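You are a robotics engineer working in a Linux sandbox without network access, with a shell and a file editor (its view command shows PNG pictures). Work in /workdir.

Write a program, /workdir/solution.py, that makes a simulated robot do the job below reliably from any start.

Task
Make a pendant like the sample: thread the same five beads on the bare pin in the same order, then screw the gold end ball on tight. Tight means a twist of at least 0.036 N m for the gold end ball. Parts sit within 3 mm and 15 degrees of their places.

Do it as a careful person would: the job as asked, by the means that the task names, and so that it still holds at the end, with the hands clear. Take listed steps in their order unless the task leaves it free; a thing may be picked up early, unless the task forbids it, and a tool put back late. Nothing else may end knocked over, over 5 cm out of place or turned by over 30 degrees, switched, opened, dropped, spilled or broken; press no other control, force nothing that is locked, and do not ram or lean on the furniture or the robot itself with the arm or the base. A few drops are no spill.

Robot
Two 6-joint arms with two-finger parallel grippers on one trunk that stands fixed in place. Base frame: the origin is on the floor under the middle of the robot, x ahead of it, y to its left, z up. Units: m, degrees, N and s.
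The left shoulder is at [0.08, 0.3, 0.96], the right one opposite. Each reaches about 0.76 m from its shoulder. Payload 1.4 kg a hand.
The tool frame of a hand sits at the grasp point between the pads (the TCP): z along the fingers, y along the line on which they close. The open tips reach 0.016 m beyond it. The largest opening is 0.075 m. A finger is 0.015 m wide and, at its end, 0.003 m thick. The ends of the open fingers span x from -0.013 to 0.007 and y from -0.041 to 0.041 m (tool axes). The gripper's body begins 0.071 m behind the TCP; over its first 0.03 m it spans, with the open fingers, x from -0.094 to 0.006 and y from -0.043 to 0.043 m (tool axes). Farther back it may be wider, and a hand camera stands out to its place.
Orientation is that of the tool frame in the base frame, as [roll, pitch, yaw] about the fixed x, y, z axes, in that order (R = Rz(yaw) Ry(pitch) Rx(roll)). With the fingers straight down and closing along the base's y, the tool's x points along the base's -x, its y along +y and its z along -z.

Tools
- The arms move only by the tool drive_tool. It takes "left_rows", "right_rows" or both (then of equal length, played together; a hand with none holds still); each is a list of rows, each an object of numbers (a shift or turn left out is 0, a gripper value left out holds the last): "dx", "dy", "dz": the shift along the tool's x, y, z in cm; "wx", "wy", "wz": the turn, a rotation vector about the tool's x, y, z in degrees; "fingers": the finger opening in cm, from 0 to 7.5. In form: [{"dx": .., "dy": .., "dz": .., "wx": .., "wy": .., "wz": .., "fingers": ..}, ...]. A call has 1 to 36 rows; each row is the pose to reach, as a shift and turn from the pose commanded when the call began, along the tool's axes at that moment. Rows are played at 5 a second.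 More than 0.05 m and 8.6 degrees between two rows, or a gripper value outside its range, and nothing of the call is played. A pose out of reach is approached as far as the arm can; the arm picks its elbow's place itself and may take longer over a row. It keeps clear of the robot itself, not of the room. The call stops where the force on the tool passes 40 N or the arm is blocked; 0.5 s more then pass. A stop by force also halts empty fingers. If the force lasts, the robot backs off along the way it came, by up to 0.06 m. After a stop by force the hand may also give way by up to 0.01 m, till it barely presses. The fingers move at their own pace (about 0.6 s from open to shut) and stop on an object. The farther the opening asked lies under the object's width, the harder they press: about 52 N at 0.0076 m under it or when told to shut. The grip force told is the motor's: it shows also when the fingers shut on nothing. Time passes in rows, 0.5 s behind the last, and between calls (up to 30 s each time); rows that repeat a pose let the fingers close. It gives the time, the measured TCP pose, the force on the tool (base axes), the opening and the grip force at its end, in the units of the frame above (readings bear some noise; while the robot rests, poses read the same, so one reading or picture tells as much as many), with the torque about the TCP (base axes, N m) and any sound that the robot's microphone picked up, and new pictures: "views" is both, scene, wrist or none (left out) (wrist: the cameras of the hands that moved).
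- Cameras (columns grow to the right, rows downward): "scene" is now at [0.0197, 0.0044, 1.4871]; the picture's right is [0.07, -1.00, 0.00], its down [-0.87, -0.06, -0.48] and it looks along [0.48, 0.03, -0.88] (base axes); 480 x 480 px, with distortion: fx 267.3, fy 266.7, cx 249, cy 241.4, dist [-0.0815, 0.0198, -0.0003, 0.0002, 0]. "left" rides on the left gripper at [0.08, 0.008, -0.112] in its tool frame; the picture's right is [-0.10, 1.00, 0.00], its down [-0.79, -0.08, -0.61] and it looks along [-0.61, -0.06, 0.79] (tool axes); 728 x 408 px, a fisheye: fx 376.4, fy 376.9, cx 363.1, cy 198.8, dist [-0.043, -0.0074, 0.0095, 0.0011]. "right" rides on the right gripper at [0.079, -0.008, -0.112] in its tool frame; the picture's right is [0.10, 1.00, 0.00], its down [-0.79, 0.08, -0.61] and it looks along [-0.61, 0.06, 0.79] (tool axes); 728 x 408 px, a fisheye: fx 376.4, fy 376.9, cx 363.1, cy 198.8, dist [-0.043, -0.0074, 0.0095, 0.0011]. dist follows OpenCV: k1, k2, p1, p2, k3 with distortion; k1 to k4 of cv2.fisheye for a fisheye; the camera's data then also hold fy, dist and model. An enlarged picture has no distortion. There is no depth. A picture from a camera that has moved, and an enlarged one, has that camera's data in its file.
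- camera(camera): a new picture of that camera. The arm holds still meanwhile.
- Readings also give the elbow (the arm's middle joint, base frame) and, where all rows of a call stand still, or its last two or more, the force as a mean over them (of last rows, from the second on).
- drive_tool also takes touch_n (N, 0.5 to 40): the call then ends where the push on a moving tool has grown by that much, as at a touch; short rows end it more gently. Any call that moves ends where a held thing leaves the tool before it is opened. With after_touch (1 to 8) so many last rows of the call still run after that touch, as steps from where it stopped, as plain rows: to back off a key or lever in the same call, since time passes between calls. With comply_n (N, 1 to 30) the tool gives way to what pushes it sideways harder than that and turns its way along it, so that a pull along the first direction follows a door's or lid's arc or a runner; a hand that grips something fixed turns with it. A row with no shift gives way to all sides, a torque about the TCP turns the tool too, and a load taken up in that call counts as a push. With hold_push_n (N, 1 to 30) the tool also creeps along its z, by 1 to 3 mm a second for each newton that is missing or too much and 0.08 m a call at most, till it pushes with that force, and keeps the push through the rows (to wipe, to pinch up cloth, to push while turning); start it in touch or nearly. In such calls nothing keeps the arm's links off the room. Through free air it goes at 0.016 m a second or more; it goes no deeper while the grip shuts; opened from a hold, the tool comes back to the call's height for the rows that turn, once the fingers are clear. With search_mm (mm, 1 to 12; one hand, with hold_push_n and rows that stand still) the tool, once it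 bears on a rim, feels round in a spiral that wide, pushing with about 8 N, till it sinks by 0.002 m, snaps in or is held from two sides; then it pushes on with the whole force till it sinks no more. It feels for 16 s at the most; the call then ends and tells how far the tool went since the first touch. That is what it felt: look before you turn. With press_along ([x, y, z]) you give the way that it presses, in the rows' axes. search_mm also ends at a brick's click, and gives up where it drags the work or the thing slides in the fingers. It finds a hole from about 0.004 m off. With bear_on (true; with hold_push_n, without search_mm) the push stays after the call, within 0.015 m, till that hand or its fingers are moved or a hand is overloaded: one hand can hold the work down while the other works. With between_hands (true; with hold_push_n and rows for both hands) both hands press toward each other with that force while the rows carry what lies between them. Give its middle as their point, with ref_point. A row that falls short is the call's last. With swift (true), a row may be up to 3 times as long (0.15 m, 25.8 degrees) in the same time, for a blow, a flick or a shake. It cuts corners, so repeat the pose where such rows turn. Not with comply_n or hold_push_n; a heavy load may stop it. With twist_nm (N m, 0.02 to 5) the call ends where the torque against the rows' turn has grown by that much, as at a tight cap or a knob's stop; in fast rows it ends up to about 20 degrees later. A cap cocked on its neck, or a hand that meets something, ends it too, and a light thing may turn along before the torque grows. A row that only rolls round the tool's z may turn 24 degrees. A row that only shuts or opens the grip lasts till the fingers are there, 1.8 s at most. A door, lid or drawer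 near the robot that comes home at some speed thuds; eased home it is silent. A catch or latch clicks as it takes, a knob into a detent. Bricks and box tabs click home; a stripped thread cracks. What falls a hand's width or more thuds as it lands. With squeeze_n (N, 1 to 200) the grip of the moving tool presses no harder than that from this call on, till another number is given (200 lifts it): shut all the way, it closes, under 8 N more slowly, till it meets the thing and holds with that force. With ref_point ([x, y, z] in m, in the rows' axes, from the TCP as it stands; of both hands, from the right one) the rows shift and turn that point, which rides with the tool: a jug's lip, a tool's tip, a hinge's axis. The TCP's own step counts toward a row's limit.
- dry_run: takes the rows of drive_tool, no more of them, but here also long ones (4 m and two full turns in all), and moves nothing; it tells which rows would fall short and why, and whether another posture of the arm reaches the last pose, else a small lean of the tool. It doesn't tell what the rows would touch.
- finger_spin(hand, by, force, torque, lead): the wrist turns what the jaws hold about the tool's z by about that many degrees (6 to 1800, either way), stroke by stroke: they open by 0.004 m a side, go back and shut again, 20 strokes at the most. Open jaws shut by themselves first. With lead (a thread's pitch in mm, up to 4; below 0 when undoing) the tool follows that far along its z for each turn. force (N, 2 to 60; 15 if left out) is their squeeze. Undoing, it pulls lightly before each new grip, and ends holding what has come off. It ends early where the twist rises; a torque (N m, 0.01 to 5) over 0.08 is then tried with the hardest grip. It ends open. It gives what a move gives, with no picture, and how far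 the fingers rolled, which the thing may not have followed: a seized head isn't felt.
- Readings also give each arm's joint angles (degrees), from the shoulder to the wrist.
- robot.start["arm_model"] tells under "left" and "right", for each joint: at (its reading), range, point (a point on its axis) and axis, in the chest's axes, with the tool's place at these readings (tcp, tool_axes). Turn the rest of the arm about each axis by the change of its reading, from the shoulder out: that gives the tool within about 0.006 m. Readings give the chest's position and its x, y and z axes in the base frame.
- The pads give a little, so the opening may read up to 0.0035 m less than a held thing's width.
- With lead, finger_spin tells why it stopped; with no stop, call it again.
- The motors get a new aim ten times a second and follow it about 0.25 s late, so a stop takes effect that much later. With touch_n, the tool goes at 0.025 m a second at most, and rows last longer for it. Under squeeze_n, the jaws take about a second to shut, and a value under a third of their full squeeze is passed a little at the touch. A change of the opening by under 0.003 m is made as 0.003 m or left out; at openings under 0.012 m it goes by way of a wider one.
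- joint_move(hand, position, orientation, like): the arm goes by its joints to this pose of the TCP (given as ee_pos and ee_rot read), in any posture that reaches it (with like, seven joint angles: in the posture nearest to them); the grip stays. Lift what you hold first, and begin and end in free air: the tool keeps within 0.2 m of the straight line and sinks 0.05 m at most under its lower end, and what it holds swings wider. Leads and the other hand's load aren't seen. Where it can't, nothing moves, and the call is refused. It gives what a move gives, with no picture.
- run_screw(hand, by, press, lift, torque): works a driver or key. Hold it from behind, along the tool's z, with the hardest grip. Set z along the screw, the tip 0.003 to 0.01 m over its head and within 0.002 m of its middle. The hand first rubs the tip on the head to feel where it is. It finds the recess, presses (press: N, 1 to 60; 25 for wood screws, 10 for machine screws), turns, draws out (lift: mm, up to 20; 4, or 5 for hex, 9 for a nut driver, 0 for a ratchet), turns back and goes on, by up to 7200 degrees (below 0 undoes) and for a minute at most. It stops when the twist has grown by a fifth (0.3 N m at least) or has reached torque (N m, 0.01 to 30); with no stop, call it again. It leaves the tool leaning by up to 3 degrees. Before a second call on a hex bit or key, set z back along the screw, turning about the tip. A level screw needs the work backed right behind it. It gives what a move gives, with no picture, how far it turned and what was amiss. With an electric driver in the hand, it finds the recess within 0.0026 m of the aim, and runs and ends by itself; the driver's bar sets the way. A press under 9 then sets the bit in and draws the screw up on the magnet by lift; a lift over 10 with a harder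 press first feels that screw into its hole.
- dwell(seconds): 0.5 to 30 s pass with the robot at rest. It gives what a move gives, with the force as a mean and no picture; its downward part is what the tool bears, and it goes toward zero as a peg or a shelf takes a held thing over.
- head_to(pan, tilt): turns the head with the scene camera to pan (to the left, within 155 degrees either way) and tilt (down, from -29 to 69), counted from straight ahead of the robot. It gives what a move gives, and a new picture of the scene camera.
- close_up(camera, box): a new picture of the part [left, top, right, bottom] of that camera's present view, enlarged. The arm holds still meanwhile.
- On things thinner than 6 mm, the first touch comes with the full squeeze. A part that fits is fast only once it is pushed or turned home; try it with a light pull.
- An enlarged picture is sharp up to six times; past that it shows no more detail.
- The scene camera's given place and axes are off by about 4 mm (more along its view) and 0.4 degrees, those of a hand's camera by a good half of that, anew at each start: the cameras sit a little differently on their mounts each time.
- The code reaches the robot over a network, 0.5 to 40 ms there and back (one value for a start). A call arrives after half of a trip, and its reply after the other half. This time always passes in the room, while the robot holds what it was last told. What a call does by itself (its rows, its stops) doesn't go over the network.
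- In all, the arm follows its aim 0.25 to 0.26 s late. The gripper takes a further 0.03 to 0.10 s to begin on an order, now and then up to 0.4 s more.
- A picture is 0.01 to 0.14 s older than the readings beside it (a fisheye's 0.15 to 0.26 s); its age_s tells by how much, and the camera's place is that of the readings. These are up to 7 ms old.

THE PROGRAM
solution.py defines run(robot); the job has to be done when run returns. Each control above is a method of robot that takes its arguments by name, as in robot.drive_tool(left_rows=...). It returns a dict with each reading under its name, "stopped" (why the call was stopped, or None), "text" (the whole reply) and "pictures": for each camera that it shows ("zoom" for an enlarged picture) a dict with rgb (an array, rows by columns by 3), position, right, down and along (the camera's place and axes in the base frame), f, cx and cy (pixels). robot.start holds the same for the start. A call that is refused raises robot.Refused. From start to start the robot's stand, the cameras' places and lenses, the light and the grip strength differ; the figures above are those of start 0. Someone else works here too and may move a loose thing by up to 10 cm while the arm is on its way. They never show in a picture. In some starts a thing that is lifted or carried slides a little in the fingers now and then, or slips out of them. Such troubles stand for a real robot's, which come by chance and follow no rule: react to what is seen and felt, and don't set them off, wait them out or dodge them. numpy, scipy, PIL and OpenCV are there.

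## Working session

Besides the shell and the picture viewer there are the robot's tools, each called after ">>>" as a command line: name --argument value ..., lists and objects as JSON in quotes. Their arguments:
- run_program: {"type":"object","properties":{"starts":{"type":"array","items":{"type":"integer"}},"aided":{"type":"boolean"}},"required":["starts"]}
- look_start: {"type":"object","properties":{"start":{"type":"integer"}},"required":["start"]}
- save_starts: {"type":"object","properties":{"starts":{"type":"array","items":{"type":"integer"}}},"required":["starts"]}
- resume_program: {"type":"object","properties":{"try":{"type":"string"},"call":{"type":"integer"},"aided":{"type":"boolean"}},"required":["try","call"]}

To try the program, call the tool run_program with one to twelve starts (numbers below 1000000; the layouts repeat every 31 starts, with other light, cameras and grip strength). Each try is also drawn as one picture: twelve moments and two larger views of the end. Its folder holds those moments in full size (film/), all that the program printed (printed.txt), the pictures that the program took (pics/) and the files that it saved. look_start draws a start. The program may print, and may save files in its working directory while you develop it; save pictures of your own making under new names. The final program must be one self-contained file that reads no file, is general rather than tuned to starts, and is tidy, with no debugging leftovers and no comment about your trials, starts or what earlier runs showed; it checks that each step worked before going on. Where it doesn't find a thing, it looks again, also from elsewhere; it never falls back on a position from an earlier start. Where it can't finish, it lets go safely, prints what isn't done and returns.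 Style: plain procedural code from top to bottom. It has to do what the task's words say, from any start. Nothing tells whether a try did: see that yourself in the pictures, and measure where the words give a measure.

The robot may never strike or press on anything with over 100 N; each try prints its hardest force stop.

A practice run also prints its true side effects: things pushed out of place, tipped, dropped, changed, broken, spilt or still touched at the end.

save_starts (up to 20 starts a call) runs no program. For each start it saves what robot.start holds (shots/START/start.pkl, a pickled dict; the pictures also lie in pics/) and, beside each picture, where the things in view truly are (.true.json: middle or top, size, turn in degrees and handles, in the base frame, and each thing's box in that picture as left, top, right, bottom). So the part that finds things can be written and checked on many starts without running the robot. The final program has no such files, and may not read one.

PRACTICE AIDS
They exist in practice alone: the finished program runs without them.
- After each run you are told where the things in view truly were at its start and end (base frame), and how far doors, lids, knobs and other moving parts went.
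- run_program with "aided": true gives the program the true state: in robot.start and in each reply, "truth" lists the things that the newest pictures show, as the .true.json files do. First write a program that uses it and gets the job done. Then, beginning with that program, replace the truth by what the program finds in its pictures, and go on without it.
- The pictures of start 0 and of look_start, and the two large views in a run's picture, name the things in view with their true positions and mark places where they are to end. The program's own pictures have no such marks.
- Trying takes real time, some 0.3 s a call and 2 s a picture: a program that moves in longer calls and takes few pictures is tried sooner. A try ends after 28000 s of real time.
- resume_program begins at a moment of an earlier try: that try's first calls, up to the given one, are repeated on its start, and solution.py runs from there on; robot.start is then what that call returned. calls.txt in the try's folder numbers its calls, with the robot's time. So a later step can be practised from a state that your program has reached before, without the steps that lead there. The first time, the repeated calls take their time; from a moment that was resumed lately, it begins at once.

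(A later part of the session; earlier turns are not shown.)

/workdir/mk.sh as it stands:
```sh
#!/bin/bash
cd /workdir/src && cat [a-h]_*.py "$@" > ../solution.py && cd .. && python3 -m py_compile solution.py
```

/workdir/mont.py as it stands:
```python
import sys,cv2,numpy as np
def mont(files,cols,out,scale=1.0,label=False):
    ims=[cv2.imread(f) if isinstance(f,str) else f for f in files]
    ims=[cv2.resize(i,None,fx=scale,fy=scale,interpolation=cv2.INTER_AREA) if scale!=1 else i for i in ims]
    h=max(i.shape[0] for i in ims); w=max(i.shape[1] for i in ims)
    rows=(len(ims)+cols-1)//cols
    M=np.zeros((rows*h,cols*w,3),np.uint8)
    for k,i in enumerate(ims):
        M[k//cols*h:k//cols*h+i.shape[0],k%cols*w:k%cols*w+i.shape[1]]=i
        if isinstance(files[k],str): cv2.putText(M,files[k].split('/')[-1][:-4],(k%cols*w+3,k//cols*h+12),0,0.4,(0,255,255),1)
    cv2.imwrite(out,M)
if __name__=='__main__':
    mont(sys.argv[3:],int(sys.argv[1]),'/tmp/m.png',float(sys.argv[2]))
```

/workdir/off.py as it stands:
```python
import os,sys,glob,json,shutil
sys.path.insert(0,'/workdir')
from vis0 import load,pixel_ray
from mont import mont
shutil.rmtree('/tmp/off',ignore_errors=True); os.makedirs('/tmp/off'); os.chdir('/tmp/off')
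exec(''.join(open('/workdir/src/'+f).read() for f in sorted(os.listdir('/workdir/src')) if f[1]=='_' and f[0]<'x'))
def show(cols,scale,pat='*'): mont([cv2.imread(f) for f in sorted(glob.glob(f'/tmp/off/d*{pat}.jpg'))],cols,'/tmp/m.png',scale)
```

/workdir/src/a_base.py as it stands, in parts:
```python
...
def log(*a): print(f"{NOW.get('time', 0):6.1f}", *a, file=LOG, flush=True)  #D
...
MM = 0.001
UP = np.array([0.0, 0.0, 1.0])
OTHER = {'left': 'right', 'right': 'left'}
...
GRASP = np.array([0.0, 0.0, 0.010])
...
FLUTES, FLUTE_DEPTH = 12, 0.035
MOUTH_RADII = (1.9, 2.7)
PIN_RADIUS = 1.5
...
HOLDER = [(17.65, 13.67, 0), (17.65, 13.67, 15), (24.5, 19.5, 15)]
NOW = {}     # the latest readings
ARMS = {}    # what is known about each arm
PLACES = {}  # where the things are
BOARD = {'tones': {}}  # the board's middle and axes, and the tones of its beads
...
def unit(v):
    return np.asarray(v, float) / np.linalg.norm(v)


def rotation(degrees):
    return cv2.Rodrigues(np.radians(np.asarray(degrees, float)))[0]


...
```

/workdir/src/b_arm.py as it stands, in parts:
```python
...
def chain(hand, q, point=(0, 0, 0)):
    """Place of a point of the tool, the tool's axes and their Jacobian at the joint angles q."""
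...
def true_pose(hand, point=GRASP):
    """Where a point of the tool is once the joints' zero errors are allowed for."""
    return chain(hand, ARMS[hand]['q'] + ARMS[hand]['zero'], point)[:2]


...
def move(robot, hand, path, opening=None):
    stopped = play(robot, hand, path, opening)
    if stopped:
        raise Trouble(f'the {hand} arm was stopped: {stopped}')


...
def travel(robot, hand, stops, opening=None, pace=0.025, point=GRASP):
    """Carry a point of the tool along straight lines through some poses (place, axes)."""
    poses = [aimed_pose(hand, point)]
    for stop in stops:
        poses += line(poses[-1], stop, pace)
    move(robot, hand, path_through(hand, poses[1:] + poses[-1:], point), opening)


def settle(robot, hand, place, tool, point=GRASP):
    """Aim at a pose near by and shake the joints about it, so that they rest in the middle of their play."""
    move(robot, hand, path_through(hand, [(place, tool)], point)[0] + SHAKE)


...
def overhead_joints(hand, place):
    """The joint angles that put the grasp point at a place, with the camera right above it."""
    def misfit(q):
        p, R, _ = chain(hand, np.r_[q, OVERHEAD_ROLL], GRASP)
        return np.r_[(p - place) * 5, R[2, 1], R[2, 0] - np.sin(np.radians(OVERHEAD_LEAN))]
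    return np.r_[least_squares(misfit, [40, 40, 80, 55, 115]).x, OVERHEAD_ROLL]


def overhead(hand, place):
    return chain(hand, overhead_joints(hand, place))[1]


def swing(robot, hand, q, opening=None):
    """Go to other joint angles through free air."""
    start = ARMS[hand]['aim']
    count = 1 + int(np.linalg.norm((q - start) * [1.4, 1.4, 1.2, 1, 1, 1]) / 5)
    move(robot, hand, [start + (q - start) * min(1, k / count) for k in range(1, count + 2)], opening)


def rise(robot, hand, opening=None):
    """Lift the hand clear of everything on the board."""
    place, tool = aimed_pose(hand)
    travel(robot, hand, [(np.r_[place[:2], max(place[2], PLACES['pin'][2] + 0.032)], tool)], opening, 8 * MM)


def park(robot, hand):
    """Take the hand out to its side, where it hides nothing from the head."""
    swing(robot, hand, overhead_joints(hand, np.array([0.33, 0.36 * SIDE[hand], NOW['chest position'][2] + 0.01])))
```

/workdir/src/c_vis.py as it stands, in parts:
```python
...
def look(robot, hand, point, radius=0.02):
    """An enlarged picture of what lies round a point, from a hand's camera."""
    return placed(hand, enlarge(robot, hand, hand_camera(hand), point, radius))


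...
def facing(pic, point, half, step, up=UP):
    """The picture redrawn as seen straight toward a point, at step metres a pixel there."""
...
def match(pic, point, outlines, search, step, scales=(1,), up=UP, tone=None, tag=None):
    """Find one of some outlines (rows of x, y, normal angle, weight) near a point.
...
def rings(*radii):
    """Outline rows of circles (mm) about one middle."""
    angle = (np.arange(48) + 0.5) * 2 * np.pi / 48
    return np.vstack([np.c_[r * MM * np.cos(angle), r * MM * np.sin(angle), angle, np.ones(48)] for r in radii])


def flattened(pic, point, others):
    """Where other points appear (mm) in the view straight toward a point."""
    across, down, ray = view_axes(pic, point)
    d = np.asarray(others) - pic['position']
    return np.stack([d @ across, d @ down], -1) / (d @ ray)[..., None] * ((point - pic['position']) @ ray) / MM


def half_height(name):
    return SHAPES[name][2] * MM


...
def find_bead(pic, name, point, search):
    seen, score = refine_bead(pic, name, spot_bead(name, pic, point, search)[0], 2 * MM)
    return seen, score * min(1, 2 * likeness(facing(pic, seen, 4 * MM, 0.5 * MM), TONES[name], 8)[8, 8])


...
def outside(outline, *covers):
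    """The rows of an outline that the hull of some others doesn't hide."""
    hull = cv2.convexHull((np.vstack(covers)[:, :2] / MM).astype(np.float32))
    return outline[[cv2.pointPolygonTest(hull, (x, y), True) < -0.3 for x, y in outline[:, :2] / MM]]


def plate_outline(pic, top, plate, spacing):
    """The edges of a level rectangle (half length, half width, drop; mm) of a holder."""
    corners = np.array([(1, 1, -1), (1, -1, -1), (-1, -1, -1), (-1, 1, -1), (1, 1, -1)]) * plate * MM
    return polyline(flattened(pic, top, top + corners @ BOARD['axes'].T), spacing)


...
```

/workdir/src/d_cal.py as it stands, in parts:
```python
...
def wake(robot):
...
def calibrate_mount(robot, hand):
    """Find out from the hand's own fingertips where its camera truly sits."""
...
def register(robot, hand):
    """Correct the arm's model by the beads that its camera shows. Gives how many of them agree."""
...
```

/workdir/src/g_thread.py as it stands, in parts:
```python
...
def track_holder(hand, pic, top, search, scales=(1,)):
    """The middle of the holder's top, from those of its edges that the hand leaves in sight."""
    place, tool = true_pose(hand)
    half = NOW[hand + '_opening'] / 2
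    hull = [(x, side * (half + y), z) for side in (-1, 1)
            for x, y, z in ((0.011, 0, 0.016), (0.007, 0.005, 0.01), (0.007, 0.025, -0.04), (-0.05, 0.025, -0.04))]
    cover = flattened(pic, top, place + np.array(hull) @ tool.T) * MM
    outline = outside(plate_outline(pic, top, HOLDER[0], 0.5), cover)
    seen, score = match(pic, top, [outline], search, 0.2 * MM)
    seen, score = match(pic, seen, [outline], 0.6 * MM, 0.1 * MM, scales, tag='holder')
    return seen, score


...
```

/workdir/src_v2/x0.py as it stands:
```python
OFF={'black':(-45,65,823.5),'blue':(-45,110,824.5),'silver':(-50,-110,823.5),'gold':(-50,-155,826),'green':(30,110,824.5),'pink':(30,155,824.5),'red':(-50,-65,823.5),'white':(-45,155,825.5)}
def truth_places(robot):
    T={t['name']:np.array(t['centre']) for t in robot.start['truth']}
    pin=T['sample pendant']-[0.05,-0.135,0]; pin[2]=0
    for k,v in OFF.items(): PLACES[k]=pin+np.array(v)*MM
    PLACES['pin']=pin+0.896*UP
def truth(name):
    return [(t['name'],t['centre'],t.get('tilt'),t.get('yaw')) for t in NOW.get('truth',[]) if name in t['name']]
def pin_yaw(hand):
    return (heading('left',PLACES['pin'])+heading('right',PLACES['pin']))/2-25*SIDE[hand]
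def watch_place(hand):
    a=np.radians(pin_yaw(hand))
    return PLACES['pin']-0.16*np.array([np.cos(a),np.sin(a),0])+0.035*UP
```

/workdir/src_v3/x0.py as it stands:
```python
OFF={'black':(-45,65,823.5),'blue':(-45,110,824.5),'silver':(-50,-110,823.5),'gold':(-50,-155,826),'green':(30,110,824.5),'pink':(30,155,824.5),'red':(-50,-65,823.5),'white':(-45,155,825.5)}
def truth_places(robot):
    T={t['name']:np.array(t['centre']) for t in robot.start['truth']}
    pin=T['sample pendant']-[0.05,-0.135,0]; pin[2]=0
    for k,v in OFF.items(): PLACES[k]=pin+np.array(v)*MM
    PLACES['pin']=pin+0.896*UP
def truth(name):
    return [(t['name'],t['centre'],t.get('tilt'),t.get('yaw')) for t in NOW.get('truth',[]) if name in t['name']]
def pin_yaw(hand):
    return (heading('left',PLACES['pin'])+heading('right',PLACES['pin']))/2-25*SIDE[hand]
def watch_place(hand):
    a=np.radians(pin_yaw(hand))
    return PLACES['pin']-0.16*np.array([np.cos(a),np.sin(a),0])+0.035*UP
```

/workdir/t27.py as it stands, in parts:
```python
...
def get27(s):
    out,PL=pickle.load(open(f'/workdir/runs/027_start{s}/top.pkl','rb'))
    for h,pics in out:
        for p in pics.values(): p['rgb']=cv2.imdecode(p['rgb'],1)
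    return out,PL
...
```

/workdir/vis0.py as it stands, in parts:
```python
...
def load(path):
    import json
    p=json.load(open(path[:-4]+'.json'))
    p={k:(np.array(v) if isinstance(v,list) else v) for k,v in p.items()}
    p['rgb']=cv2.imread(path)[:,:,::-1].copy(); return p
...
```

```bash
cd /workdir/runs/030_start5; cat dbg.txt | cut -c1-200; ls d*.jpg | tail -16 | xargs python3 ../../mont.py 6 0.8
```

```text
   1.6 mount left [-2.31  0.05 -2.92] 1.0092009992974063 [ 0.18 33.69  0.07]
  10.1 mount right [ 1.   -1.21 -1.73] 1.0136388733641786 [  0.05 -34.23   0.29]
  18.1 board [1.01 1.  ]
  18.1 board [0.31 0.26]
  19.8 board [1. 1.]
  19.8 board [1.01 1.  ]
  19.8 holder [428.5  -44.94 833.49] 0.75
  19.8 holder [ 478.52 -179.61  833.49] 0.64
  19.8 balls [0.02 0.4 ]
  19.8 survey green [459.18  65.1  824.99] 0.67
  19.8 survey pink [459.16 110.12 824.99] 0.68
  19.8 survey blue [383.87  64.96 824.99] 0.72
  19.8 survey red [ 378.72 -109.91  823.99] 0.68
  19.8 survey white [383.66 109.87 825.99] 0.8
  19.8 survey gold [ 378.67 -200.35  825.99] 0.6
  19.8 survey silver [ 377.99 -155.14  823.99] 0.55
  19.8 survey black [383.67  20.33 823.99] 0.44
  19.8 map error [3.5  5.06 0.49]
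  19.8 stack 0.38 [('geslwipnba', np.float64(0.4)), ('gewislpnba', np.float64(0.76)), ('gerdwipnba', np.float64(0.87))]
  19.8 HAND green left
  33.5     sight pink 0.6 [-3.82  0.41]
  33.5     sight silver 0.25 [52.93 13.33]
  33.5     sight white 0.69 [-3.53  2.96]
  33.5     sight blue 0.71 [-3.88  2.46]
  33.5     sight red 0.38 [-5.55  1.49]
  33.5     sight green 0.61 [-4.14  0.4 ]
  33.5     sight black 0.24 [-3.13  0.27]
  33.5     sight gold 0.45 [-6.39  2.05]
  33.5 zeros left [ 0.51 -0.02  0.77 -1.46  1.62  0.87] [0.1 0.3 0.1 0.3 0.1]
  33.5     sight pink 0.6 [-0.09 -0.02]
  33.5     sight silver 0.06 [-0.98 -5.12]
  33.5     sight white 0.69 [0.04 0.4 ]
  33.5     sight blue 0.71 [0.12 0.04]
  33.5     sight red 0.38 [ 0.13 -0.58]
  33.5     sight green 0.61 [-0.06 -0.33]
  33.5     sight black 0.24 [ 1.37 -2.03]
  33.5     sight gold 0.45 [-0.01 -0.04]
  33.5 zeros left [ 0.51  0.01  0.73 -1.42  1.62  0.89] [0.1 0.3 0.1 0.3 0.1]
  33.5     sight pink 0.6 [-0.15 -0.06]
  33.5     sight silver 0.05 [ 0.12 -1.62]
  33.5     sight white 0.69 [-0.04  0.38]
  33.5     sight blue 0.71 [ 0.06 -0.03]
  33.5     sight red 0.38 [ 0.21 -0.64]
  33.5     sight green 0.61 [-0.1  -0.31]
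  33.5     sight black 0.24 [ 1.39 -2.08]
  33.5     sight gold 0.45 [ 0.11 -0.07]
  33.5 zeros left [ 0.51 -0.01  0.77 -1.46  1.62  0.88] [0.1 0.3 0.1 0.3 0.1]
  39.3 pick green miss [ -3.24   0.48 -41.78] -1.81 score 0.76 vs map [-1.8  -0.79] size -2.8
  43.4 pick green miss [ 1.3  -3.28 -5.99] 3.52 score 0.62 vs map [-2.59 -2.59] size -4.7
  46.0 pick green miss [-1.48  0.86 -2.11] -1.41 score 0.66 vs map [-2.28 -2.48] size -2.3
  48.8 pick green miss [-1.47 -0.44  0.14] -0.23 score 0.68 vs map [-3.17 -2.86] size -2.3
  50.9    fingers left 0 0.0148 8.2  []
  50.9   gripped [-2.37 -0.61  9.52] [-1.81 -1.06  9.78] ([30, 111, -71], 6)
  58.0 pin green top [-0.93 -1.9   0.59] 0.5 lean [ 0.22 -0.56] 0.69
  58.0      mouth 0.35 tilt [-0.54  6.97]
  61.0   gap 11.7 off [1.44 0.37] lag -0.4 holder 0.75 -1.7 held [-1.84 -0.76  9.76] 0.52 -3.8 ([-1, 0, 17], 6) [1.9, -2.5, 0.6]
  64.0   gap 10.2 off [1.77 0.1 ] lag 1.3 holder 0.73 -2.2 held [-1.92 -1.03  9.73] 0.52 -3.7 ([-1, 1, 16], 6) [-1.7, 2.3, -0.4]
```

View /tmp/m.png

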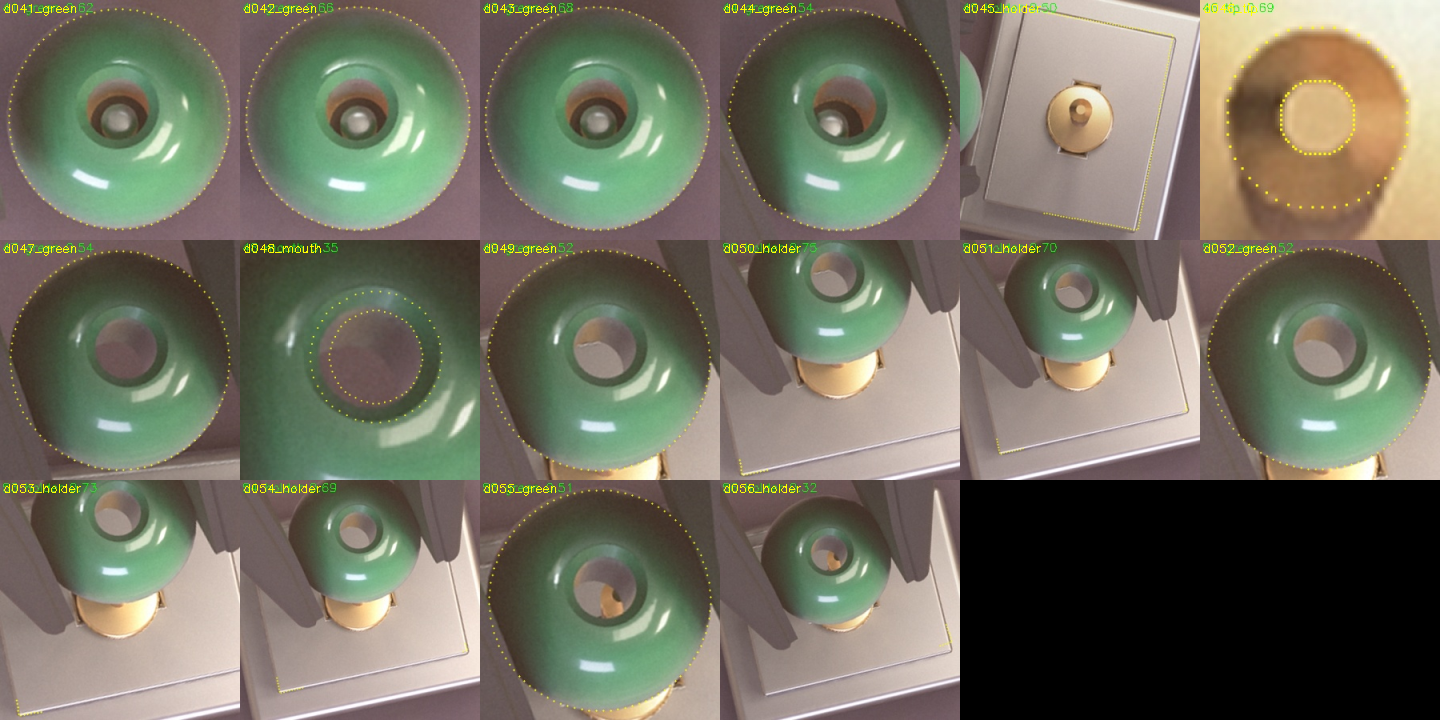

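```bash
cd /workdir; cat t27.py | head -40; cat > t_mouth.py <<'EOF'
exec(open('/workdir/off.py').read())
import pickle
for st in (1,3,6,7):
    d=pickle.load(open(f'/workdir/runs/027_start{st}/top.pkl','rb'))
    print(type(d),len(d),[type(x) for x in d])
    break
EOF
python3 t_mouth.py
```

```text
exec(open('/workdir/off.py').read())
def get27(s):
    out,PL=pickle.load(open(f'/workdir/runs/027_start{s}/top.pkl','rb'))
    for h,pics in out:
        for p in pics.values(): p['rgb']=cv2.imdecode(p['rgb'],1)
    return out,PL
def pnp(pics,PL,names):
    """refine camera pose from bearings of names; returns transform function"""
    ref=next(iter(pics.values())); c=ref['position']
    obs={}
    def mv(pic,x): return moved_camera(pic,(c,np.eye(3)),(c+x[:3]*MM,rotation(x[3:])))
    x=np.zeros(6)
    for reach in (25*MM,3*MM):
        obs={}
        for n in names:
            if n not in pics: continue
            pic=mv(pics[n],x)
            if n=='silver':
                if reach>0.01: continue
                P=PL[n]+4.1*MM*UP
                if unit(pic['position']-P)[2]<0.9: continue
                pt,sc=match(pic,P,rings(1.9,2.7),reach,0.06*MM); sc+=0.2
            else:
                P=PL[n]; pt,sc=find_bead(pic,n,P,reach,0.06)
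            if sc>0.5: obs[n]=(rotation(x[3:]).T@(pt-pic['position']),P)
        def mis(x):
            r=[]
            for n,(d,P) in obs.items():
                ray=unit(rotation(x[3:])@d); v=(P-c-x[:3]*MM)/MM; r+=list((v-ray*(v@ray))/0.15)
            return np.r_[r,x[:3]/10,x[3:]/2]
        f=least_squares(mis,x,loss='soft_l1'); x=f.x
    return {n:mv(p,x) for n,p in pics.items()},x,obs,np.abs(f.fun[:-6]).max()*0.15 if obs else 9
<class 'tuple'> 2 [<class 'list'>, <class 'dict'>]
```

```bash
cd /workdir; cat > t_mouth.py <<'EOF'
exec(open('/workdir/t27.py').read())
res={}; ims=[]
for s in (1,3,6,7):
    out,PL=get27(s)
    for h,pics in out:
        for n in ('green','pink','white','black','silver','red','blue'):
            if n not in pics: continue
            pic=pics[n]; P=PL[n]
            if unit(pic['position']-P)[2]<0.975: continue
            pt,sc=find_bead(pic,n,P,25*MM)
            if sc<0.45: continue
            top=pt+half_height(n)*UP
            prof=[]
            rs=np.arange(1.6,3.4,0.1)
            for r in rs:
                prof.append(match(pic,top,[rings(r)],0.15*MM,0.05*MM)[1])
            res.setdefault(n,[]).append(prof)
            if len(res[n])<3: ims.append(facing(pic,top,5*MM,0.05*MM).astype(np.uint8)[:,:,::-1])
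print('       ',rs)
for n,v in res.items(): print(n,len(v),np.mean(v,0))
mont(ims,7,'/tmp/m.png',1)
EOF
python3 t_mouth.py
```

```text
        [1.6 1.7 1.8 1.9 2.  2.1 2.2 2.3 2.4 2.5 2.6 2.7 2.8 2.9 3.  3.1 3.2 3.3]
white 2 [0.25 0.36 0.42 0.48 0.71 0.79 0.59 0.36 0.32 0.27 0.22 0.29 0.42 0.39 0.29 0.23 0.19 0.14]
blue 3 [0.5  0.5  0.53 0.58 0.68 0.8  0.72 0.48 0.43 0.45 0.4  0.35 0.54 0.62 0.51 0.41 0.38 0.36]
black 4 [0.29 0.3  0.35 0.38 0.43 0.53 0.54 0.41 0.33 0.38 0.41 0.43 0.63 0.66 0.49 0.42 0.32 0.29]
silver 3 [0.3  0.37 0.41 0.51 0.67 0.81 0.74 0.44 0.38 0.37 0.32 0.38 0.53 0.65 0.56 0.41 0.3  0.21]
red 6 [0.26 0.29 0.34 0.39 0.47 0.58 0.6  0.46 0.4  0.4  0.39 0.38 0.49 0.52 0.44 0.36 0.35 0.34]
```

View /tmp/m.png

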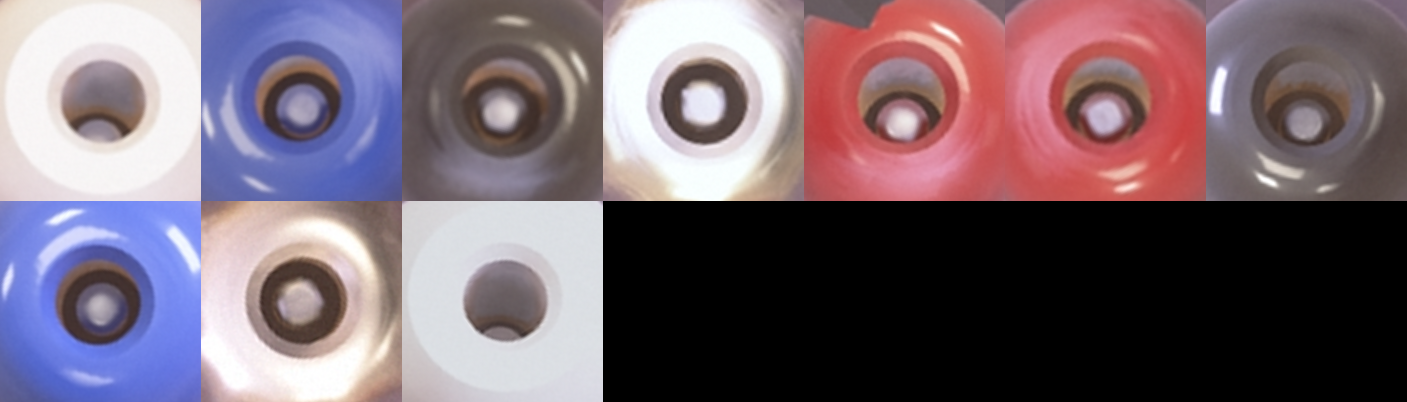

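```bash
cd /workdir; cat > ed.py <<'EOF'
def sub(f,a,b):
    s=open('/workdir/src/'+f).read(); assert s.count(a)==1,(f,a,s.count(a)); open('/workdir/src/'+f,'w').write(s.replace(a,b))
EOF
python3 - <<'EOF'
from ed import sub
sub('a_base.py','MOUTH_RADII = (1.9, 2.7)','MOUTH_RADII = (2.1, 2.88)')
sub('g_thread.py','''    place, tool = true_pose(hand)
    half = NOW''','''    place, tool = true_pose(hand, np.zeros(3))
    half = NOW''')
sub('g_thread.py','((0.011, 0, 0.016), (0.007, 0.005, 0.01),','((0.008, 0.003, 0.017),')
EOF
./mk.sh x14.py
```

```text
(no output)
```

>>> run_program --starts '[5]' --aided true

```text
start 5: the program ran to its end; ended at 648 s after 438 calls; force stops 0; side effects: none; picture: runs/031_start5/film.png
truly, at the start (base frame, m): green glass bead middle [0.455, 0.06, 0.824], turned -90.0 degrees; fluted silver bead middle [0.375, -0.16, 0.823], turned -90.0 degrees; white pearl bead middle [0.38, 0.105, 0.825], turned -90.0 degrees; pink glass bead middle [0.455, 0.105, 0.824], turned -90.0 degrees; black glass bead middle [0.38, 0.015, 0.823], turned -90.0 degrees; gold end ball middle [0.375, -0.205, 0.826], turned -90.0 degrees; sample pendant middle [0.475, -0.185, 0.861], turned -90.0 degrees; red glass bead middle [0.375, -0.115, 0.823], turned -90.0 degrees; terminal enter key middle [0.601, -0.224, 0.827], slid to -0.0 (shut 0.0, open 0.002); terminal zero key middle [0.601, -0.2, 0.827], slid to -0.0 (shut 0.0, open 0.002); packing drawer middle [0.503, 0.2, 0.699], slid to 0.0 (shut 0.0, open 0.28); terminal nine key middle [0.622, -0.224, 0.827], slid to -0.0 (shut 0.0, open 0.002); terminal clear key middle [0.601, -0.176, 0.827], slid to -0.0 (shut 0.0, open 0.002); blue glass bead middle [0.38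, 0.06, 0.824], turned -90.0 degrees; terminal eight key middle [0.622, -0.2, 0.827], slid to -0.0 (shut 0.0, open 0.002); bare pendant pin middle [0.425, -0.05, 0.857], turned -90.0 degrees
truly, at the end (base frame, m): green glass bead middle [0.47, -0.015, 0.814], turned -38.0 degrees; fluted silver bead middle [0.426, -0.05, 0.851], turned -86.0 degrees; white pearl bead middle [0.425, -0.05, 0.862], turned -103.0 degrees; pink glass bead middle [0.487, 0.04, 0.814], turned 38.0 degrees; black glass bead middle [0.38, 0.015, 0.823], turned -90.0 degrees; gold end ball middle [0.425, -0.05, 0.898], turned -79.0 degrees; blue glass bead middle [0.425, -0.051, 0.841], turned -98.0 degrees; bead board middle [0.425, -0.05, 0.816], turned -90.0 degrees; red glass bead middle [0.375, -0.115, 0.823], turned -90.0 degrees; sample pendant middle [0.475, -0.185, 0.861], turned -90.0 degrees; terminal clear key middle [0.601, -0.176, 0.827], slid to -0.0 (shut 0.0, open 0.002); pink gift card middle [0.63, -0.085, 0.8], turned -2.0 degrees; terminal zero key middle [0.601, -0.2, 0.827], slid to -0.0 (shut 0.0, open 0.002); terminal seven key middle [0.622, -0.176, 0.827], slid to -0.0 (shut 0.0, open 0.002); guarantee card middle [0.65, -0.002, 0.8], turned -90.0 degrees; terminal enter key middle [0.601, -0.224, 0.827], slid to -0.0 (shut 0.0, open 0.002)
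truly, parts that move: terminal enter key slides from 0 (shut) to 2 (open) mm: -0 at the start, -0 to -0 on the way, -0 at the end; terminal zero key slides from 0 (shut) to 2 (open) mm: -0 at the start, -0 to -0 on the way, -0 at the end; packing drawer slides from 0 (shut) to 280 (open) mm: 0 at the start, 0 to 0 on the way, 0 at the end; terminal nine key slides from 0 (shut) to 2 (open) mm: -0 at the start, -0 to -0 on the way, -0 at the end; terminal clear key slides from 0 (shut) to 2 (open) mm: -0 at the start, -0 to -0 on the way, -0 at the end; terminal eight key slides from 0 (shut) to 2 (open) mm: -0 at the start, -0 to -0 on the way, -0 at the end; terminal seven key slides from 0 (shut) to 2 (open) mm: -0 at the start, -0 to -0 on the way, -0 at the end; pink ring box lid turns from 0 (shut) to 100 (open) degrees: -0 at the start, -0 to -0 on the way, -0 at the end
('blue', 'green', 'silver', 'white', 'pink')
```

```bash
cd /workdir/runs/031_start5; grep -v "sight\|zeros" dbg.txt | cut -c1-150 | awk 'NR<75'
```

```text
   1.6 mount left [-2.32  0.17 -2.96] 1.0094938921326186 [ 0.17 33.68  0.1 ]
  10.1 mount right [ 0.9  -1.26 -1.7 ] 1.0131180781927756 [  0.06 -34.25   0.31]
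  18.3 board [1.01 1.  ]
  18.3 board [0.31 0.26]
  20.2 board [1. 1.]
  20.2 board [1.01 1.  ]
  20.2 holder [428.27 -44.93 833.49] 0.74
  20.2 holder [ 478.04 -179.46  833.49] 0.64
  20.2 balls [0.01 0.36]
  20.2 survey green [459.06  65.16 824.99] 0.67
  20.2 survey pink [458.98 110.17 824.99] 0.7
  20.2 survey blue [383.79  65.09 824.99] 0.71
  20.2 survey red [ 378.67 -109.85  823.99] 0.68
  20.2 survey white [383.59 109.93 825.99] 0.81
  20.2 survey gold [ 378.52 -200.28  825.99] 0.57
  20.2 survey silver [ 378.01 -155.1   823.99] 0.51
  20.2 survey black [383.54  20.45 823.99] 0.46
  20.2 map error [3.27 5.07 0.49]
  20.2 stack 0.45 [('bugeslwipn', np.float64(0.91)), ('bageslwipn', np.float64(0.94)), ('slgebawipn', np.float64(1.11))]
  20.2 HAND blue right
  44.0 pick blue miss [ -8.84  -1.32 -42.75] 2.52 score 0.79 vs map [-5.5  -1.24] size 2.9
  48.2 pick blue miss [ 0.21  0.33 -8.27] -0.36 score 0.74 vs map [-5.68 -1.19] size 4.7
  50.9 pick blue miss [0.78 0.92 1.19] -1.01 score 0.78 vs map [-5.14 -1.59] size 4.3
  53.7 pick blue miss [-0.2 -0.8  2.4] 0.82 score 0.73 vs map [-5.43 -1.3 ] size 4.4
  56.4 pick blue miss [-1.16 -1.83 -1.84] 1.98 score 0.71 vs map [-5.46 -1.59] size 4.5
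  59.2 pick blue miss [0.88 2.19 1.58] -2.28 score 0.81 vs map [-5.24 -1.49] size 4.3
  62.0 pick blue miss [-1.42 -0.77 -2.24] 0.95 score 0.73 vs map [-5.71 -1.42] size 4.5
  64.2    fingers right 0 0.0148 8.6  []
  64.2   gripped [-2.13  0.96 11.48] [-2.23  0.29 11.43] ([-45, 111, -71], 1)
  71.3 pin blue top [-0.7  -4.18  5.08] 0.5 lean [-1.29  0.35] 0.6
  71.3      mouth 0.54 tilt [-0.74  1.19]
  74.6   gap 10.9 off [0.29 3.14] lag -1.1 holder 0.5 1.1 held [-2.01  0.69 11.53] 0.54 3.6 ([2, -2, 22], 1) [-2.3, -1.2, 0.0]
  77.7   gap 8.0 off [-0.48 -0.97] lag -1.2 holder 0.65 -2.9 held [-2.23  0.66 11.43] 0.53 3.0 ([2, 2, 20], 1) [0.5, 0.3, -0.1]
  80.8   gap 8.2 off [0.27 0.59] lag -0.4 holder 0.65 -2.9 held [-1.79  0.47 11.64] 0.53 2.8 ([1, 0, 20], 1) [-0.8, -0.2, 0.0]
  82.3   gap 4.9 off [-0.12 -0.48] lag 3.7 holder 0.8 -2.8 held [-1.95  0.7  11.56] 0.55 3.0 ([1, 1, 17], 1) [-0.9, -0.8, 0.3]
  83.9   gap 0.3 off [-0.53 -0.36] lag 2.1 holder 0.55 -3.3 held [-1.96  0.79 11.56] 0.53 2.9 ([1, 0, 12], 1) [-2.9, -3.7, -0.5]
  85.5   gap -2.5 off [0.73 0.68] lag 2.3 holder 0.41 -2.6 held [-2.    0.46 11.53] 0.53 2.9 ([1, 0, 9], 2) [-1.4, -0.9, -0.6]
  87.2   gap -6.0 off [0.1  0.04] lag 2.0 holder 0.48 -2.2 held [-1.93  1.01 11.58] 0.53 3.7 ([1, 0, 6], 2) [-0.5, -1.5, -0.6]
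  88.8   gap -8.7 off [1.59 1.74] lag 2.3 holder 0.39 -3.1 held [-2.21  0.65 11.44] 0.55 2.9 ([0, -1, 3], 3) [-1.6, -0.2, 0.8]
  90.8    fingers right 0.028 0.0281 0.0  []
  92.3 RESULT blue ([1, 0, -55], 0)
  92.3 HAND green left
 109.6 pick green miss [ -1.7    1.67 -40.34] -2.23 score 0.76 vs map [-1.05 -0.13] size -2.8
 113.7 pick green miss [-0.78 -2.72 -6.09] 2.13 score 0.61 vs map [-2.98 -2.48] size -3.9
 116.5 pick green miss [ 2.    3.   -2.81] -1.86 score 0.61 vs map [-1.08 -0.71] size -3.1
 119.3 pick green miss [ 0.55 -1.12  2.28] 1.25 score 0.65 vs map [-1.4  -0.64] size -2.9
 122.0 pick green miss [-1.32 -0.18 -0.73] -0.4 score 0.65 vs map [-1.72 -1.55] size -2.2
 124.2    fingers left 0 0.0148 6.9  []
 124.2   gripped [-1.18 -0.31 10.48] [-1.45 -0.95 10.36] ([30, 111, -71], 3)
 131.2 pin green top [ 0.1  -0.91  0.58] 0.57 lean [ 0.77 -0.15] 0.7
 131.2      mouth 0.6 tilt [-0.34  2.56]
 134.2   gap 11.9 off [ 1.78 -2.6 ] lag -0.0 holder 0.44 -1.1 held [-1.92 -0.95 10.13] 0.5 -3.0 ([-1, 2, 16], 3) [1.8, -2.8, 0.3]
 137.4   gap 5.0 off [0.48 0.8 ] lag -3.6 holder 0.4 -1.7 held [-1.59 -0.92 10.28] 0.5 -2.3 ([0, -1, 10], 2) [1.2, -1.0, -0.2]
 140.5   gap 11.4 off [-0.96  1.48] lag 1.4 holder 0.46 -1.8 held [-1.65 -0.98 10.26] 0.53 -3.0 ([1, -1, 16], 3) [-0.6, -0.4, 0.1]
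 143.7   gap 6.8 off [3.79 3.99] lag -0.4 holder 0.15 -5.1 held [-1.52 -0.97 10.31] 0.51 -3.0 ([2, 1, 11], 3) [1.0, -0.5, 0.2]
 146.8   gap 5.3 off [3.89 0.67] lag -2.1 holder 0.48 -1.6 held [-1.53 -1.07 10.31] 0.51 -3.0 ([2, 4, 9], 3) [-0.2, 0.8, -1.1]
 150.0   gap 6.8 off [0.21 1.95] lag -1.8 holder 0.45 -2.8 held [-1.86 -1.23 10.16] 0.51 -2.2 ([6, 3, 11], 3) [1.9, -1.3, 0.5]
 153.2   gap 7.2 off [ 1.04 -0.12] lag -1.6 holder 0.67 -4.6 held [-1.41 -1.15 10.36] 0.51 -2.4 ([5, 5, 12], 3) [-0.5, 0.1, -0.5]
 156.4   gap 8.1 off [-1.32 -0.82] lag -0.5 holder 0.51 -5.2 held [-1.87 -0.76 10.15] 0.5 -2.3 ([7, 5, 13], 3) [-0.3, 0.5, 0.4]
 159.5   gap 3.4 off [-3.73 -5.79] lag -4.0 holder 0.14 -1.1 held [-1.53 -1.16 10.31] 0.51 -2.3 ([4, 5, 8], 2) [0.5, -0.9, -0.7]
 162.6   gap 10.7 off [1.01 2.45] lag 0.5 holder 0.13 -3.5 held [-1.5  -1.11 10.33] 0.51 -3.0 ([4, 1, 15], 3) [1.2, -1.9, 0.8]
 165.8   gap 8.1 off [1.91 2.94] lag 0.5 holder 0.54 -0.0 held [-1.62 -1.03 10.27] 0.52 -2.3 ([4, 2, 13], 3) [-0.9, 1.7, -1.2]
 168.9   gap 3.4 off [-2.1  -5.89] lag -3.0 holder 0.11 0.6 held [-1.51 -0.68 10.32] 0.53 -2.3 ([3, 6, 9], 5) [-0.9, 1.4, -0.1]
 172.0   gap 11.5 off [0.94 5.84] lag 2.3 holder 0.17 -5.9 held [-1.57 -0.74 10.29] 0.52 -2.3 ([5, -2, 16], 5) [1.3, -1.7, -0.3]
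 175.2   gap 4.0 off [0.41 1.79] lag -2.0 holder 0.52 -6.8 held [-1.67 -0.94 10.25] 0.54 -2.2 ([5, 3, 9], 5) [0.0, -2.1, 1.5]
 178.4   gap 3.0 off [-1.71 -7.25] lag -4.7 holder 0.14 0.6 held [-1.32 -0.89 10.4 ] 0.53 -2.3 ([2, 6, 8], 5) [-0.3, 1.1, -1.6]
 181.4   gap 10.0 off [2.42 4.65] lag -0.9 holder 0.13 -3.4 held [-1.67 -0.76 10.24] 0.52 -3.0 ([4, -1, 14], 5) [-0.2, -1.7, 0.2]
 184.6   gap 6.8 off [-0.52  2.04] lag -1.9 holder 0.51 -0.0 held [-1.79 -0.96 10.19] 0.54 -3.0 ([6, 3, 12], 5) [0.6, -0.2, -0.7]
 187.7   gap 6.4 off [ 2.4  -1.54] lag -2.4 holder 0.63 -5.1 held [-1.57 -0.74 10.29] 0.53 -2.3 ([4, 6, 11], 5) [-0.9, 1.5, -1.0]
 190.8   gap 7.6 off [ 0.24 -1.04] lag -1.6 holder 0.59 -3.4 held [-1.72 -0.91 10.22] 0.54 -2.3 ([6, 6, 12], 5) [-1.1, 0.9, 0.1]
 193.8   gap 7.6 off [-0.28  0.24] lag -1.3 holder 0.51 4.4 held [-1.65 -0.88 10.25] 0.53 -3.0 ([7, 4, 12], 5) [-0.6, 0.6, -1.1]
 195.3   gap 5.5 off [-0.55  0.19] lag 3.9 holder 0.53 -4.5 held [-1.74 -0.96 10.21] 0.57 -2.3 ([7, 4, 11], 5) [-1.1, 2.4, 0.4]
 196.9   gap 4.6 off [-0.94  0.86] lag 6.2 holder 0.7 -4.5 held [-1.76 -0.92 10.2 ] 0.53 -2.3 ([7, 4, 10], 5) [-0.5, 0.8, 0.0]
 198.4   gap -0.3 off [-0.71  0.6 ] lag 4.4 holder 0.68 -6.7 held [-1.76 -0.75 10.2 ] 0.51 -3.0 ([7, 4, 5], 5) [-1.4, 2.5, -0.2]
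```

```bash
cd /workdir; cat src/x12.py; cat an28.py; grep "sight\|zeros" runs/031_start5/dbg.txt | sed -n '17,27p'; ls runs/031_start5/d0[01]*.jpg | head -20; grep -n "pin \|RESULT\|FAILED\|gripped" runs/031_start5/dbg.txt | cut -c1-130
```

```text
def run(robot):
    wake(robot); truth_places(robot)
    hand='left' if PLACES['pin'][1]>-0.06 else 'right'
    for h in OTHER:
        p,R=true_pose(h)
        travel(robot,h,[(p+0.09*UP,R)],opening=0.034)
        if h==hand: calibrate_mount(robot,h)
        swing(robot,h,overhead_joints(h,np.array([0.33,0.36*SIDE[h],0.97])))
    P=PLACES['pin']+[-0.03,0.03,0.04]
    swing(robot,hand,overhead_joints(hand,P),0.05)
    register(robot,hand,0.03)
    tip=PLACES['pin']; P=tip+0.024*UP; R=overhead(hand,P)
    travel(robot,hand,[(P,R)])
    arm=ARMS[hand]; rec=[]; rng=np.random.default_rng(1)
    H=np.array([0.37,0.9,0.5,0.4,0.3,0.25]); alt=np.array([1,1,-1,1,1,1])
    for mode in 'ABCDE':
        for k in range(18):
            T=P+rng.uniform(-1,1,3)*[2,2,3]*np.array(MM)
            q=path_through(hand,[(T,R)])[0]
            if mode=='A': rows=[q,q]
            if mode=='B':
                d=q-arm['aim']; s=np.clip(d/[0.05,0.1,0.15,0.15,0.15,0.2],-1,1)
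                rows=[q+s*H]*3+[q]*2
            if mode=='C': rows=[q+a*H*alt for a in (1,1,-1,-1,0.7,0.7,-0.7,-0.7,0,0)]
            if mode=='D': rows=[q+a*H*alt for a in (1.4,-1.4,1.3,-1.2,1.1,-1,0.9,-0.8,0.6,-0.4,0,0)]
            if mode=='E': rows=[q+a*H*[1,0,0,0,1,0]+b*H*[0,1,0,0,0,0]+c*H*[0,0,1,1,0,1] for a,b,c in zip((1.2,1.2,-1.1,-1.1,0.9,0.9,-0.7,-0.7,0,0),(1,-1,1,-1,1,-1,0.8,-0.6,0,0),(0,1,1,-1,-1,0.8,0.8,-0.6,0,0))]
            play(robot,hand,rows)
            raw=enlarge(robot,hand,hand_camera(hand),tip-0.03*UP,0.035)
            pic=placed(hand,raw)
            seen,score=find_tip(pic,tip,10*MM)
            cam=np.array([pic[k] for k in('right','down','along')])
            rec.append((mode,T-tip,true_pose(hand)[0]-tip,cam@(seen-pic['position']),cam,pic['position']-true_pose(hand)[0],score,arm['aim']-arm['q']))
    pickle.dump((rec,ARMS,PLACES,hand),open('rec.pkl','wb'))
import sys
run=sys.argv[1]
exec(open('/workdir/off.py').read())
rec,A,PL,hand=pickle.load(open(f'/workdir/runs/{run}/rec.pkl','rb'))
ARMS.update(A); a=np.radians(heading(hand,PL['pin'])); Rr=np.array([[np.cos(a),np.sin(a),0],[-np.sin(a),np.cos(a),0],[0,0,1]])
cam=Rotation.from_matrix([r[4] for r in rec]).mean().as_matrix(); off=np.mean([r[4]@r[5] for r in rec],0)
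for mode in sorted(set(r[0] for r in rec)):
    R=[r for r in rec if r[0]==mode][1:]
    cmd=np.array([Rr@r[1] for r in R])/MM; rd=np.array([Rr@r[2] for r in R])/MM
    tr=np.array([Rr@(cam.T@(-r[3]-off)) for r in R])/MM
    e=tr-cmd; e[:,2]=(rd-cmd)[:,2]
    g=[np.polyfit(np.diff(cmd[:,i]),np.diff((tr if i<2 else rd)[:,i]),1)[0] for i in range(3)]
    print(mode,'mean',e.mean(0),'sd',e.std(0),'max',np.abs(e-e.mean(0)).max(0),'gain',np.array(g),'true-read sd',(tr-rd).std(0)[:2],'lag sd',np.std([r[7] for r in R],0))
  36.1     sight gold 0.45 [-2.21 -6.15]
  36.1 zeros right [ 0.07  0.56 -0.66 -0.04  1.03 -1.24] [0.3 0.1 0.3]
  36.1     sight pink 0.6 [-0.03  0.29]
  36.1     sight silver 0.43 [-1.72 -4.55]
  36.1     sight white 0.62 [ 0.12 -0.06]
  36.1     sight red 0.32 [-1.26 -2.52]
  36.1     sight blue 0.01 [-2.05 -4.13]
  36.1     sight black 0.37 [-0.59 -1.28]
  36.1     sight green 0.62 [-0.07 -0.28]
  36.1     sight gold 0.45 [-1.99 -5.62]
  36.1 zeros right [ 0.06  0.57 -0.65 -0.06  1.01 -1.24] [0.3 0.1 0.3]
runs/031_start5/d001_tip.jpg
runs/031_start5/d002_tip.jpg
runs/031_start5/d003_tip.jpg
runs/031_start5/d004_tip.jpg
runs/031_start5/d005_gold.jpg
runs/031_start5/d006_gold.jpg
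runs/031_start5/d007_green.jpg
runs/031_start5/d008_pink.jpg
runs/031_start5/d009_blue.jpg
runs/031_start5/d010_red.jpg
runs/031_start5/d011_white.jpg
runs/031_start5/d012_gold.jpg
runs/031_start5/d013_silver.jpg
runs/031_start5/d014_black.jpg
runs/031_start5/d015_gold.jpg
runs/031_start5/d016_pink.jpg
runs/031_start5/d017_silver.jpg
runs/031_start5/d018_white.jpg
runs/031_start5/d019_red.jpg
56:  64.2   gripped [-2.13  0.96 11.48] [-2.23  0.29 11.43] ([-45, 111, -71], 1)
57:  71.3 pin blue top [-0.7  -4.18  5.08] 0.5 lean [-1.29  0.35] 0.6
68:  92.3 RESULT blue ([1, 0, -55], 0)
100: 124.2   gripped [-1.18 -0.31 10.48] [-1.45 -0.95 10.36] ([30, 111, -71], 3)
101: 131.2 pin green top [ 0.1  -0.91  0.58] 0.57 lean [ 0.77 -0.15] 0.7
130: 206.5 RESULT green ([45, 35, -82], 180)
138: 235.0   gripped [-1.03 -0.38  9.5 ] [-1.11  0.76  9.46] ([-51, -111, -72], 2)
139: 242.3 pin silver top [-1.79 -1.68  5.14] 0.35 lean [-1.84  0.16] 0.67
150: 261.4 RESULT silver ([1, 0, -45], 0)
156: 273.4   gripped [-2.38  0.89 12.77] [-2.5   0.15 12.71] ([-45, 156, -70], 0)
157: 280.9 pin white top [-0.92 -3.9   5.09] 0.52 lean [-1.31  0.28] 0.63
168: 300.3 RESULT white ([0, 0, -34], 0)
175: 325.7   gripped [ 0.68 -0.17  9.94] [ 0.28 -1.19  9.76] ([29, 156, -71], 5)
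176: 333.3 pin pink top [ 0.18 -0.93  0.58] 0.49 lean [ 0.51 -0.11] 0.66
210: 420.0 FAILED attempt
211: 423.0 pin pink top [ 0.14 -1.04  1.12] 0.72 lean [ 0.53 -0.28] 0.68
243: 514.3 FAILED attempt
244: 517.0 pin pink top [ 0.36 -1.03  1.12] 0.55 lean [ 0.73 -0.1 ] 0.67
258: 546.4 RESULT pink ([62, 90, -82], 180)
268: 580.3   gripped [0.49 0.94 9.79] [0.51 0.87 9.8 ] ([-50, -155, -70], 0)
269: 587.8 pin gold top [-2.2  -2.3   0.58] 0.27 lean [-1.43  0.13] 0.66
293: 648.2 RESULT gold ([0, 0, 2], 0)
```

```bash
cd /workdir/runs/031_start5; grep "sight\|zeros" dbg.txt | sed -n '1,9p'; ls pics | head -20; python3 - <<'EOF'
import cv2,sys,glob
sys.path.insert(0,'/workdir')
from mont import mont
import os
a=sorted(glob.glob('d*holder.jpg'))
full=[f for f in sorted(glob.glob('pics/*right.png'))]
print(full)
ims=['d005_gold.jpg','d006_gold.jpg','d015_gold.jpg','../030_start5/d015_gold.jpg']+a[17:25]
mont(ims,6,'/tmp/m.png',0.85)
EOF
```

```text
  36.1     sight pink 0.6 [-2.45  0.36]
  36.1     sight silver 0.42 [-8.29 -1.91]
  36.1     sight white 0.63 [-2.47  1.9 ]
  36.1     sight red 0.29 [-5.97  0.39]
  36.1     sight blue 0.03 [-2.76 47.49]
  36.1     sight black 0.37 [-4.61 -0.25]
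  36.1     sight green 0.62 [-3.33 -0.64]
  36.1     sight gold 0.41 [-8.75 -1.46]
  36.1 zeros right [ 0.1   0.49 -0.64  0.01  1.1  -1.2 ] [0.3 0.1 0.3]
000_left.json
000_left.png
000_right.json
000_right.png
000_scene.json
000_scene.png
002_zoom.json
002_zoom.png
006_zoom.json
006_zoom.png
009_scene.json
009_scene.png
010_zoom.json
010_zoom.png
011_scene.json
011_scene.png
012_zoom.json
012_zoom.png
013_zoom.json
013_zoom.png
['pics/000_right.png', 'pics/018_right.png']
```

View /tmp/m.png

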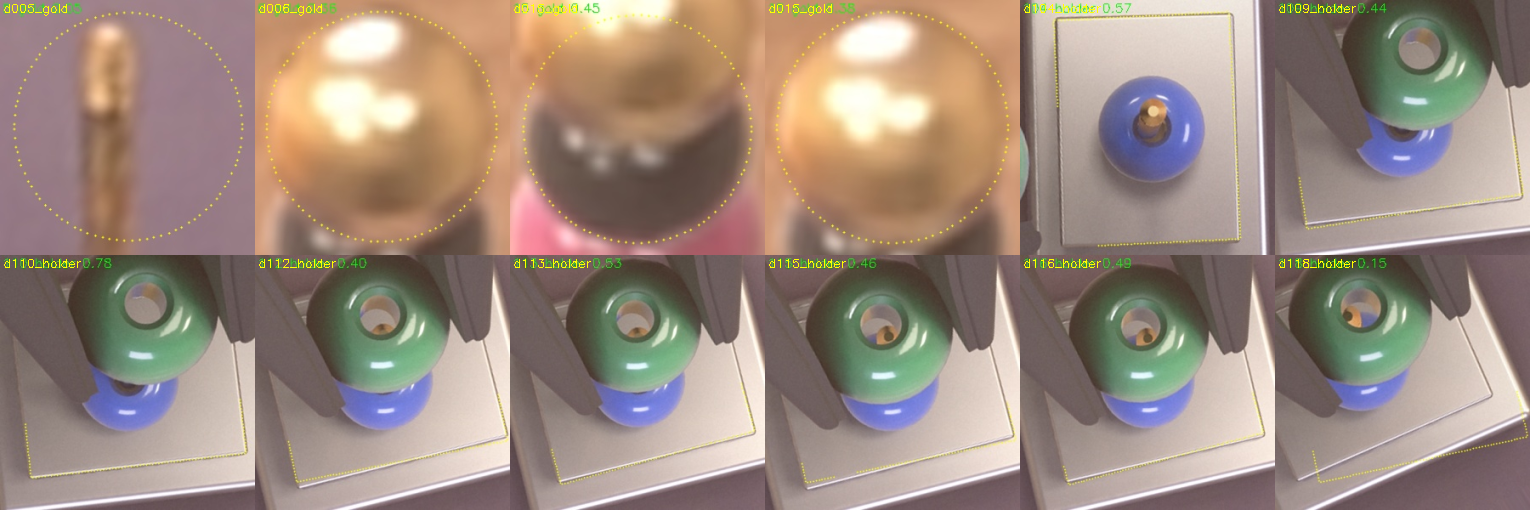

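```bash
cd /workdir; python3 - <<'EOF'
from ed import sub
sub('g_thread.py','''    cover = flattened(pic, top, place + np.array(hull) @ tool.T) * MM
    outline = outside(plate_outline(pic, top, HOLDER[0], 0.5), cover)
    seen, score = match(pic, top, [outline], search, 0.2 * MM)
    seen, score = match(pic, seen, [outline], 0.6 * MM, 0.1 * MM, scales, tag='holder')
    return seen, score
''','''    for reach, step, sizes in ((search, 0.3 * MM, (1,)), (0.8 * MM, 0.1 * MM, scales)):
        upper, lower, foot = [plate_outline(pic, top, plate, 0.5) for plate in HOLDER]
        outline = np.r_[upper, outside(foot, upper, lower)] if step > 0.2 * MM else upper
        outline = outside(outline, flattened(pic, top, place + np.array(hull) @ tool.T) * MM)
        top, score = match(pic, top, [outline], reach, step, sizes, tag='holder')
    return top, score
''')
EOF
cat > src/x15.py <<'EOF'
def run(robot):
    wake(robot); truth_places(robot); BOARD['axes']=rotation([0,0,90])
    hand='left' if PLACES['pin'][1]>-0.06 else 'right'
    for h in OTHER:
        p,R=true_pose(h)
        travel(robot,h,[(p+0.09*UP,R)],opening=0.034)
        if h==hand: calibrate_mount(robot,h)
        park(robot,h)
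    swing(robot,hand,overhead_joints(hand,PLACES['pin']+[-0.02,0.0,0.045]),0.075)
    register(robot,hand)
    arm=ARMS[hand]; rng=np.random.default_rng(1)
    for name in ('green','black'):
        bead=PLACES[name]; P=bead+0.012*UP; R=overhead(hand,P)
        rise(robot,hand); travel(robot,hand,[(P+0.1*UP,R),(P,R)],opening=0.04)
        log('J',chain(hand,arm['q'],GRASP)[2][:3]/MM)
        def see():
            seen,score=find_bead(look(robot,hand,bead),name,bead,8*MM)
            return (seen-true_pose(hand)[0])[:2]
        for k in range(5):
            settle(robot,hand,P+rng.uniform(-1,1,3)*1*MM,R)
            miss=see(); log('dithered',miss/MM,'lag',arm['aim']-arm['q'])
            for j in range(3):
                J=chain(hand,arm['q'],GRASP)[2]
                want=arm['q'][3:5]+np.linalg.solve(J[:2,3:5],miss); q0=arm['q'].copy()
                for i in range(6):
                    err=want-arm['q'][3:5]
                    if np.abs(err).max()<0.07: break
                    move(robot,hand,[arm['aim']+np.r_[0,0,0,err*0.9,0]])
                    log('      want',want-q0[3:5],'got',arm['q']-q0,'lag',arm['aim']-arm['q'])
                miss=see(); log('   after',i,miss/MM)
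EOF
./mk.sh x0.py x15.py
```

```text
(no output)
```

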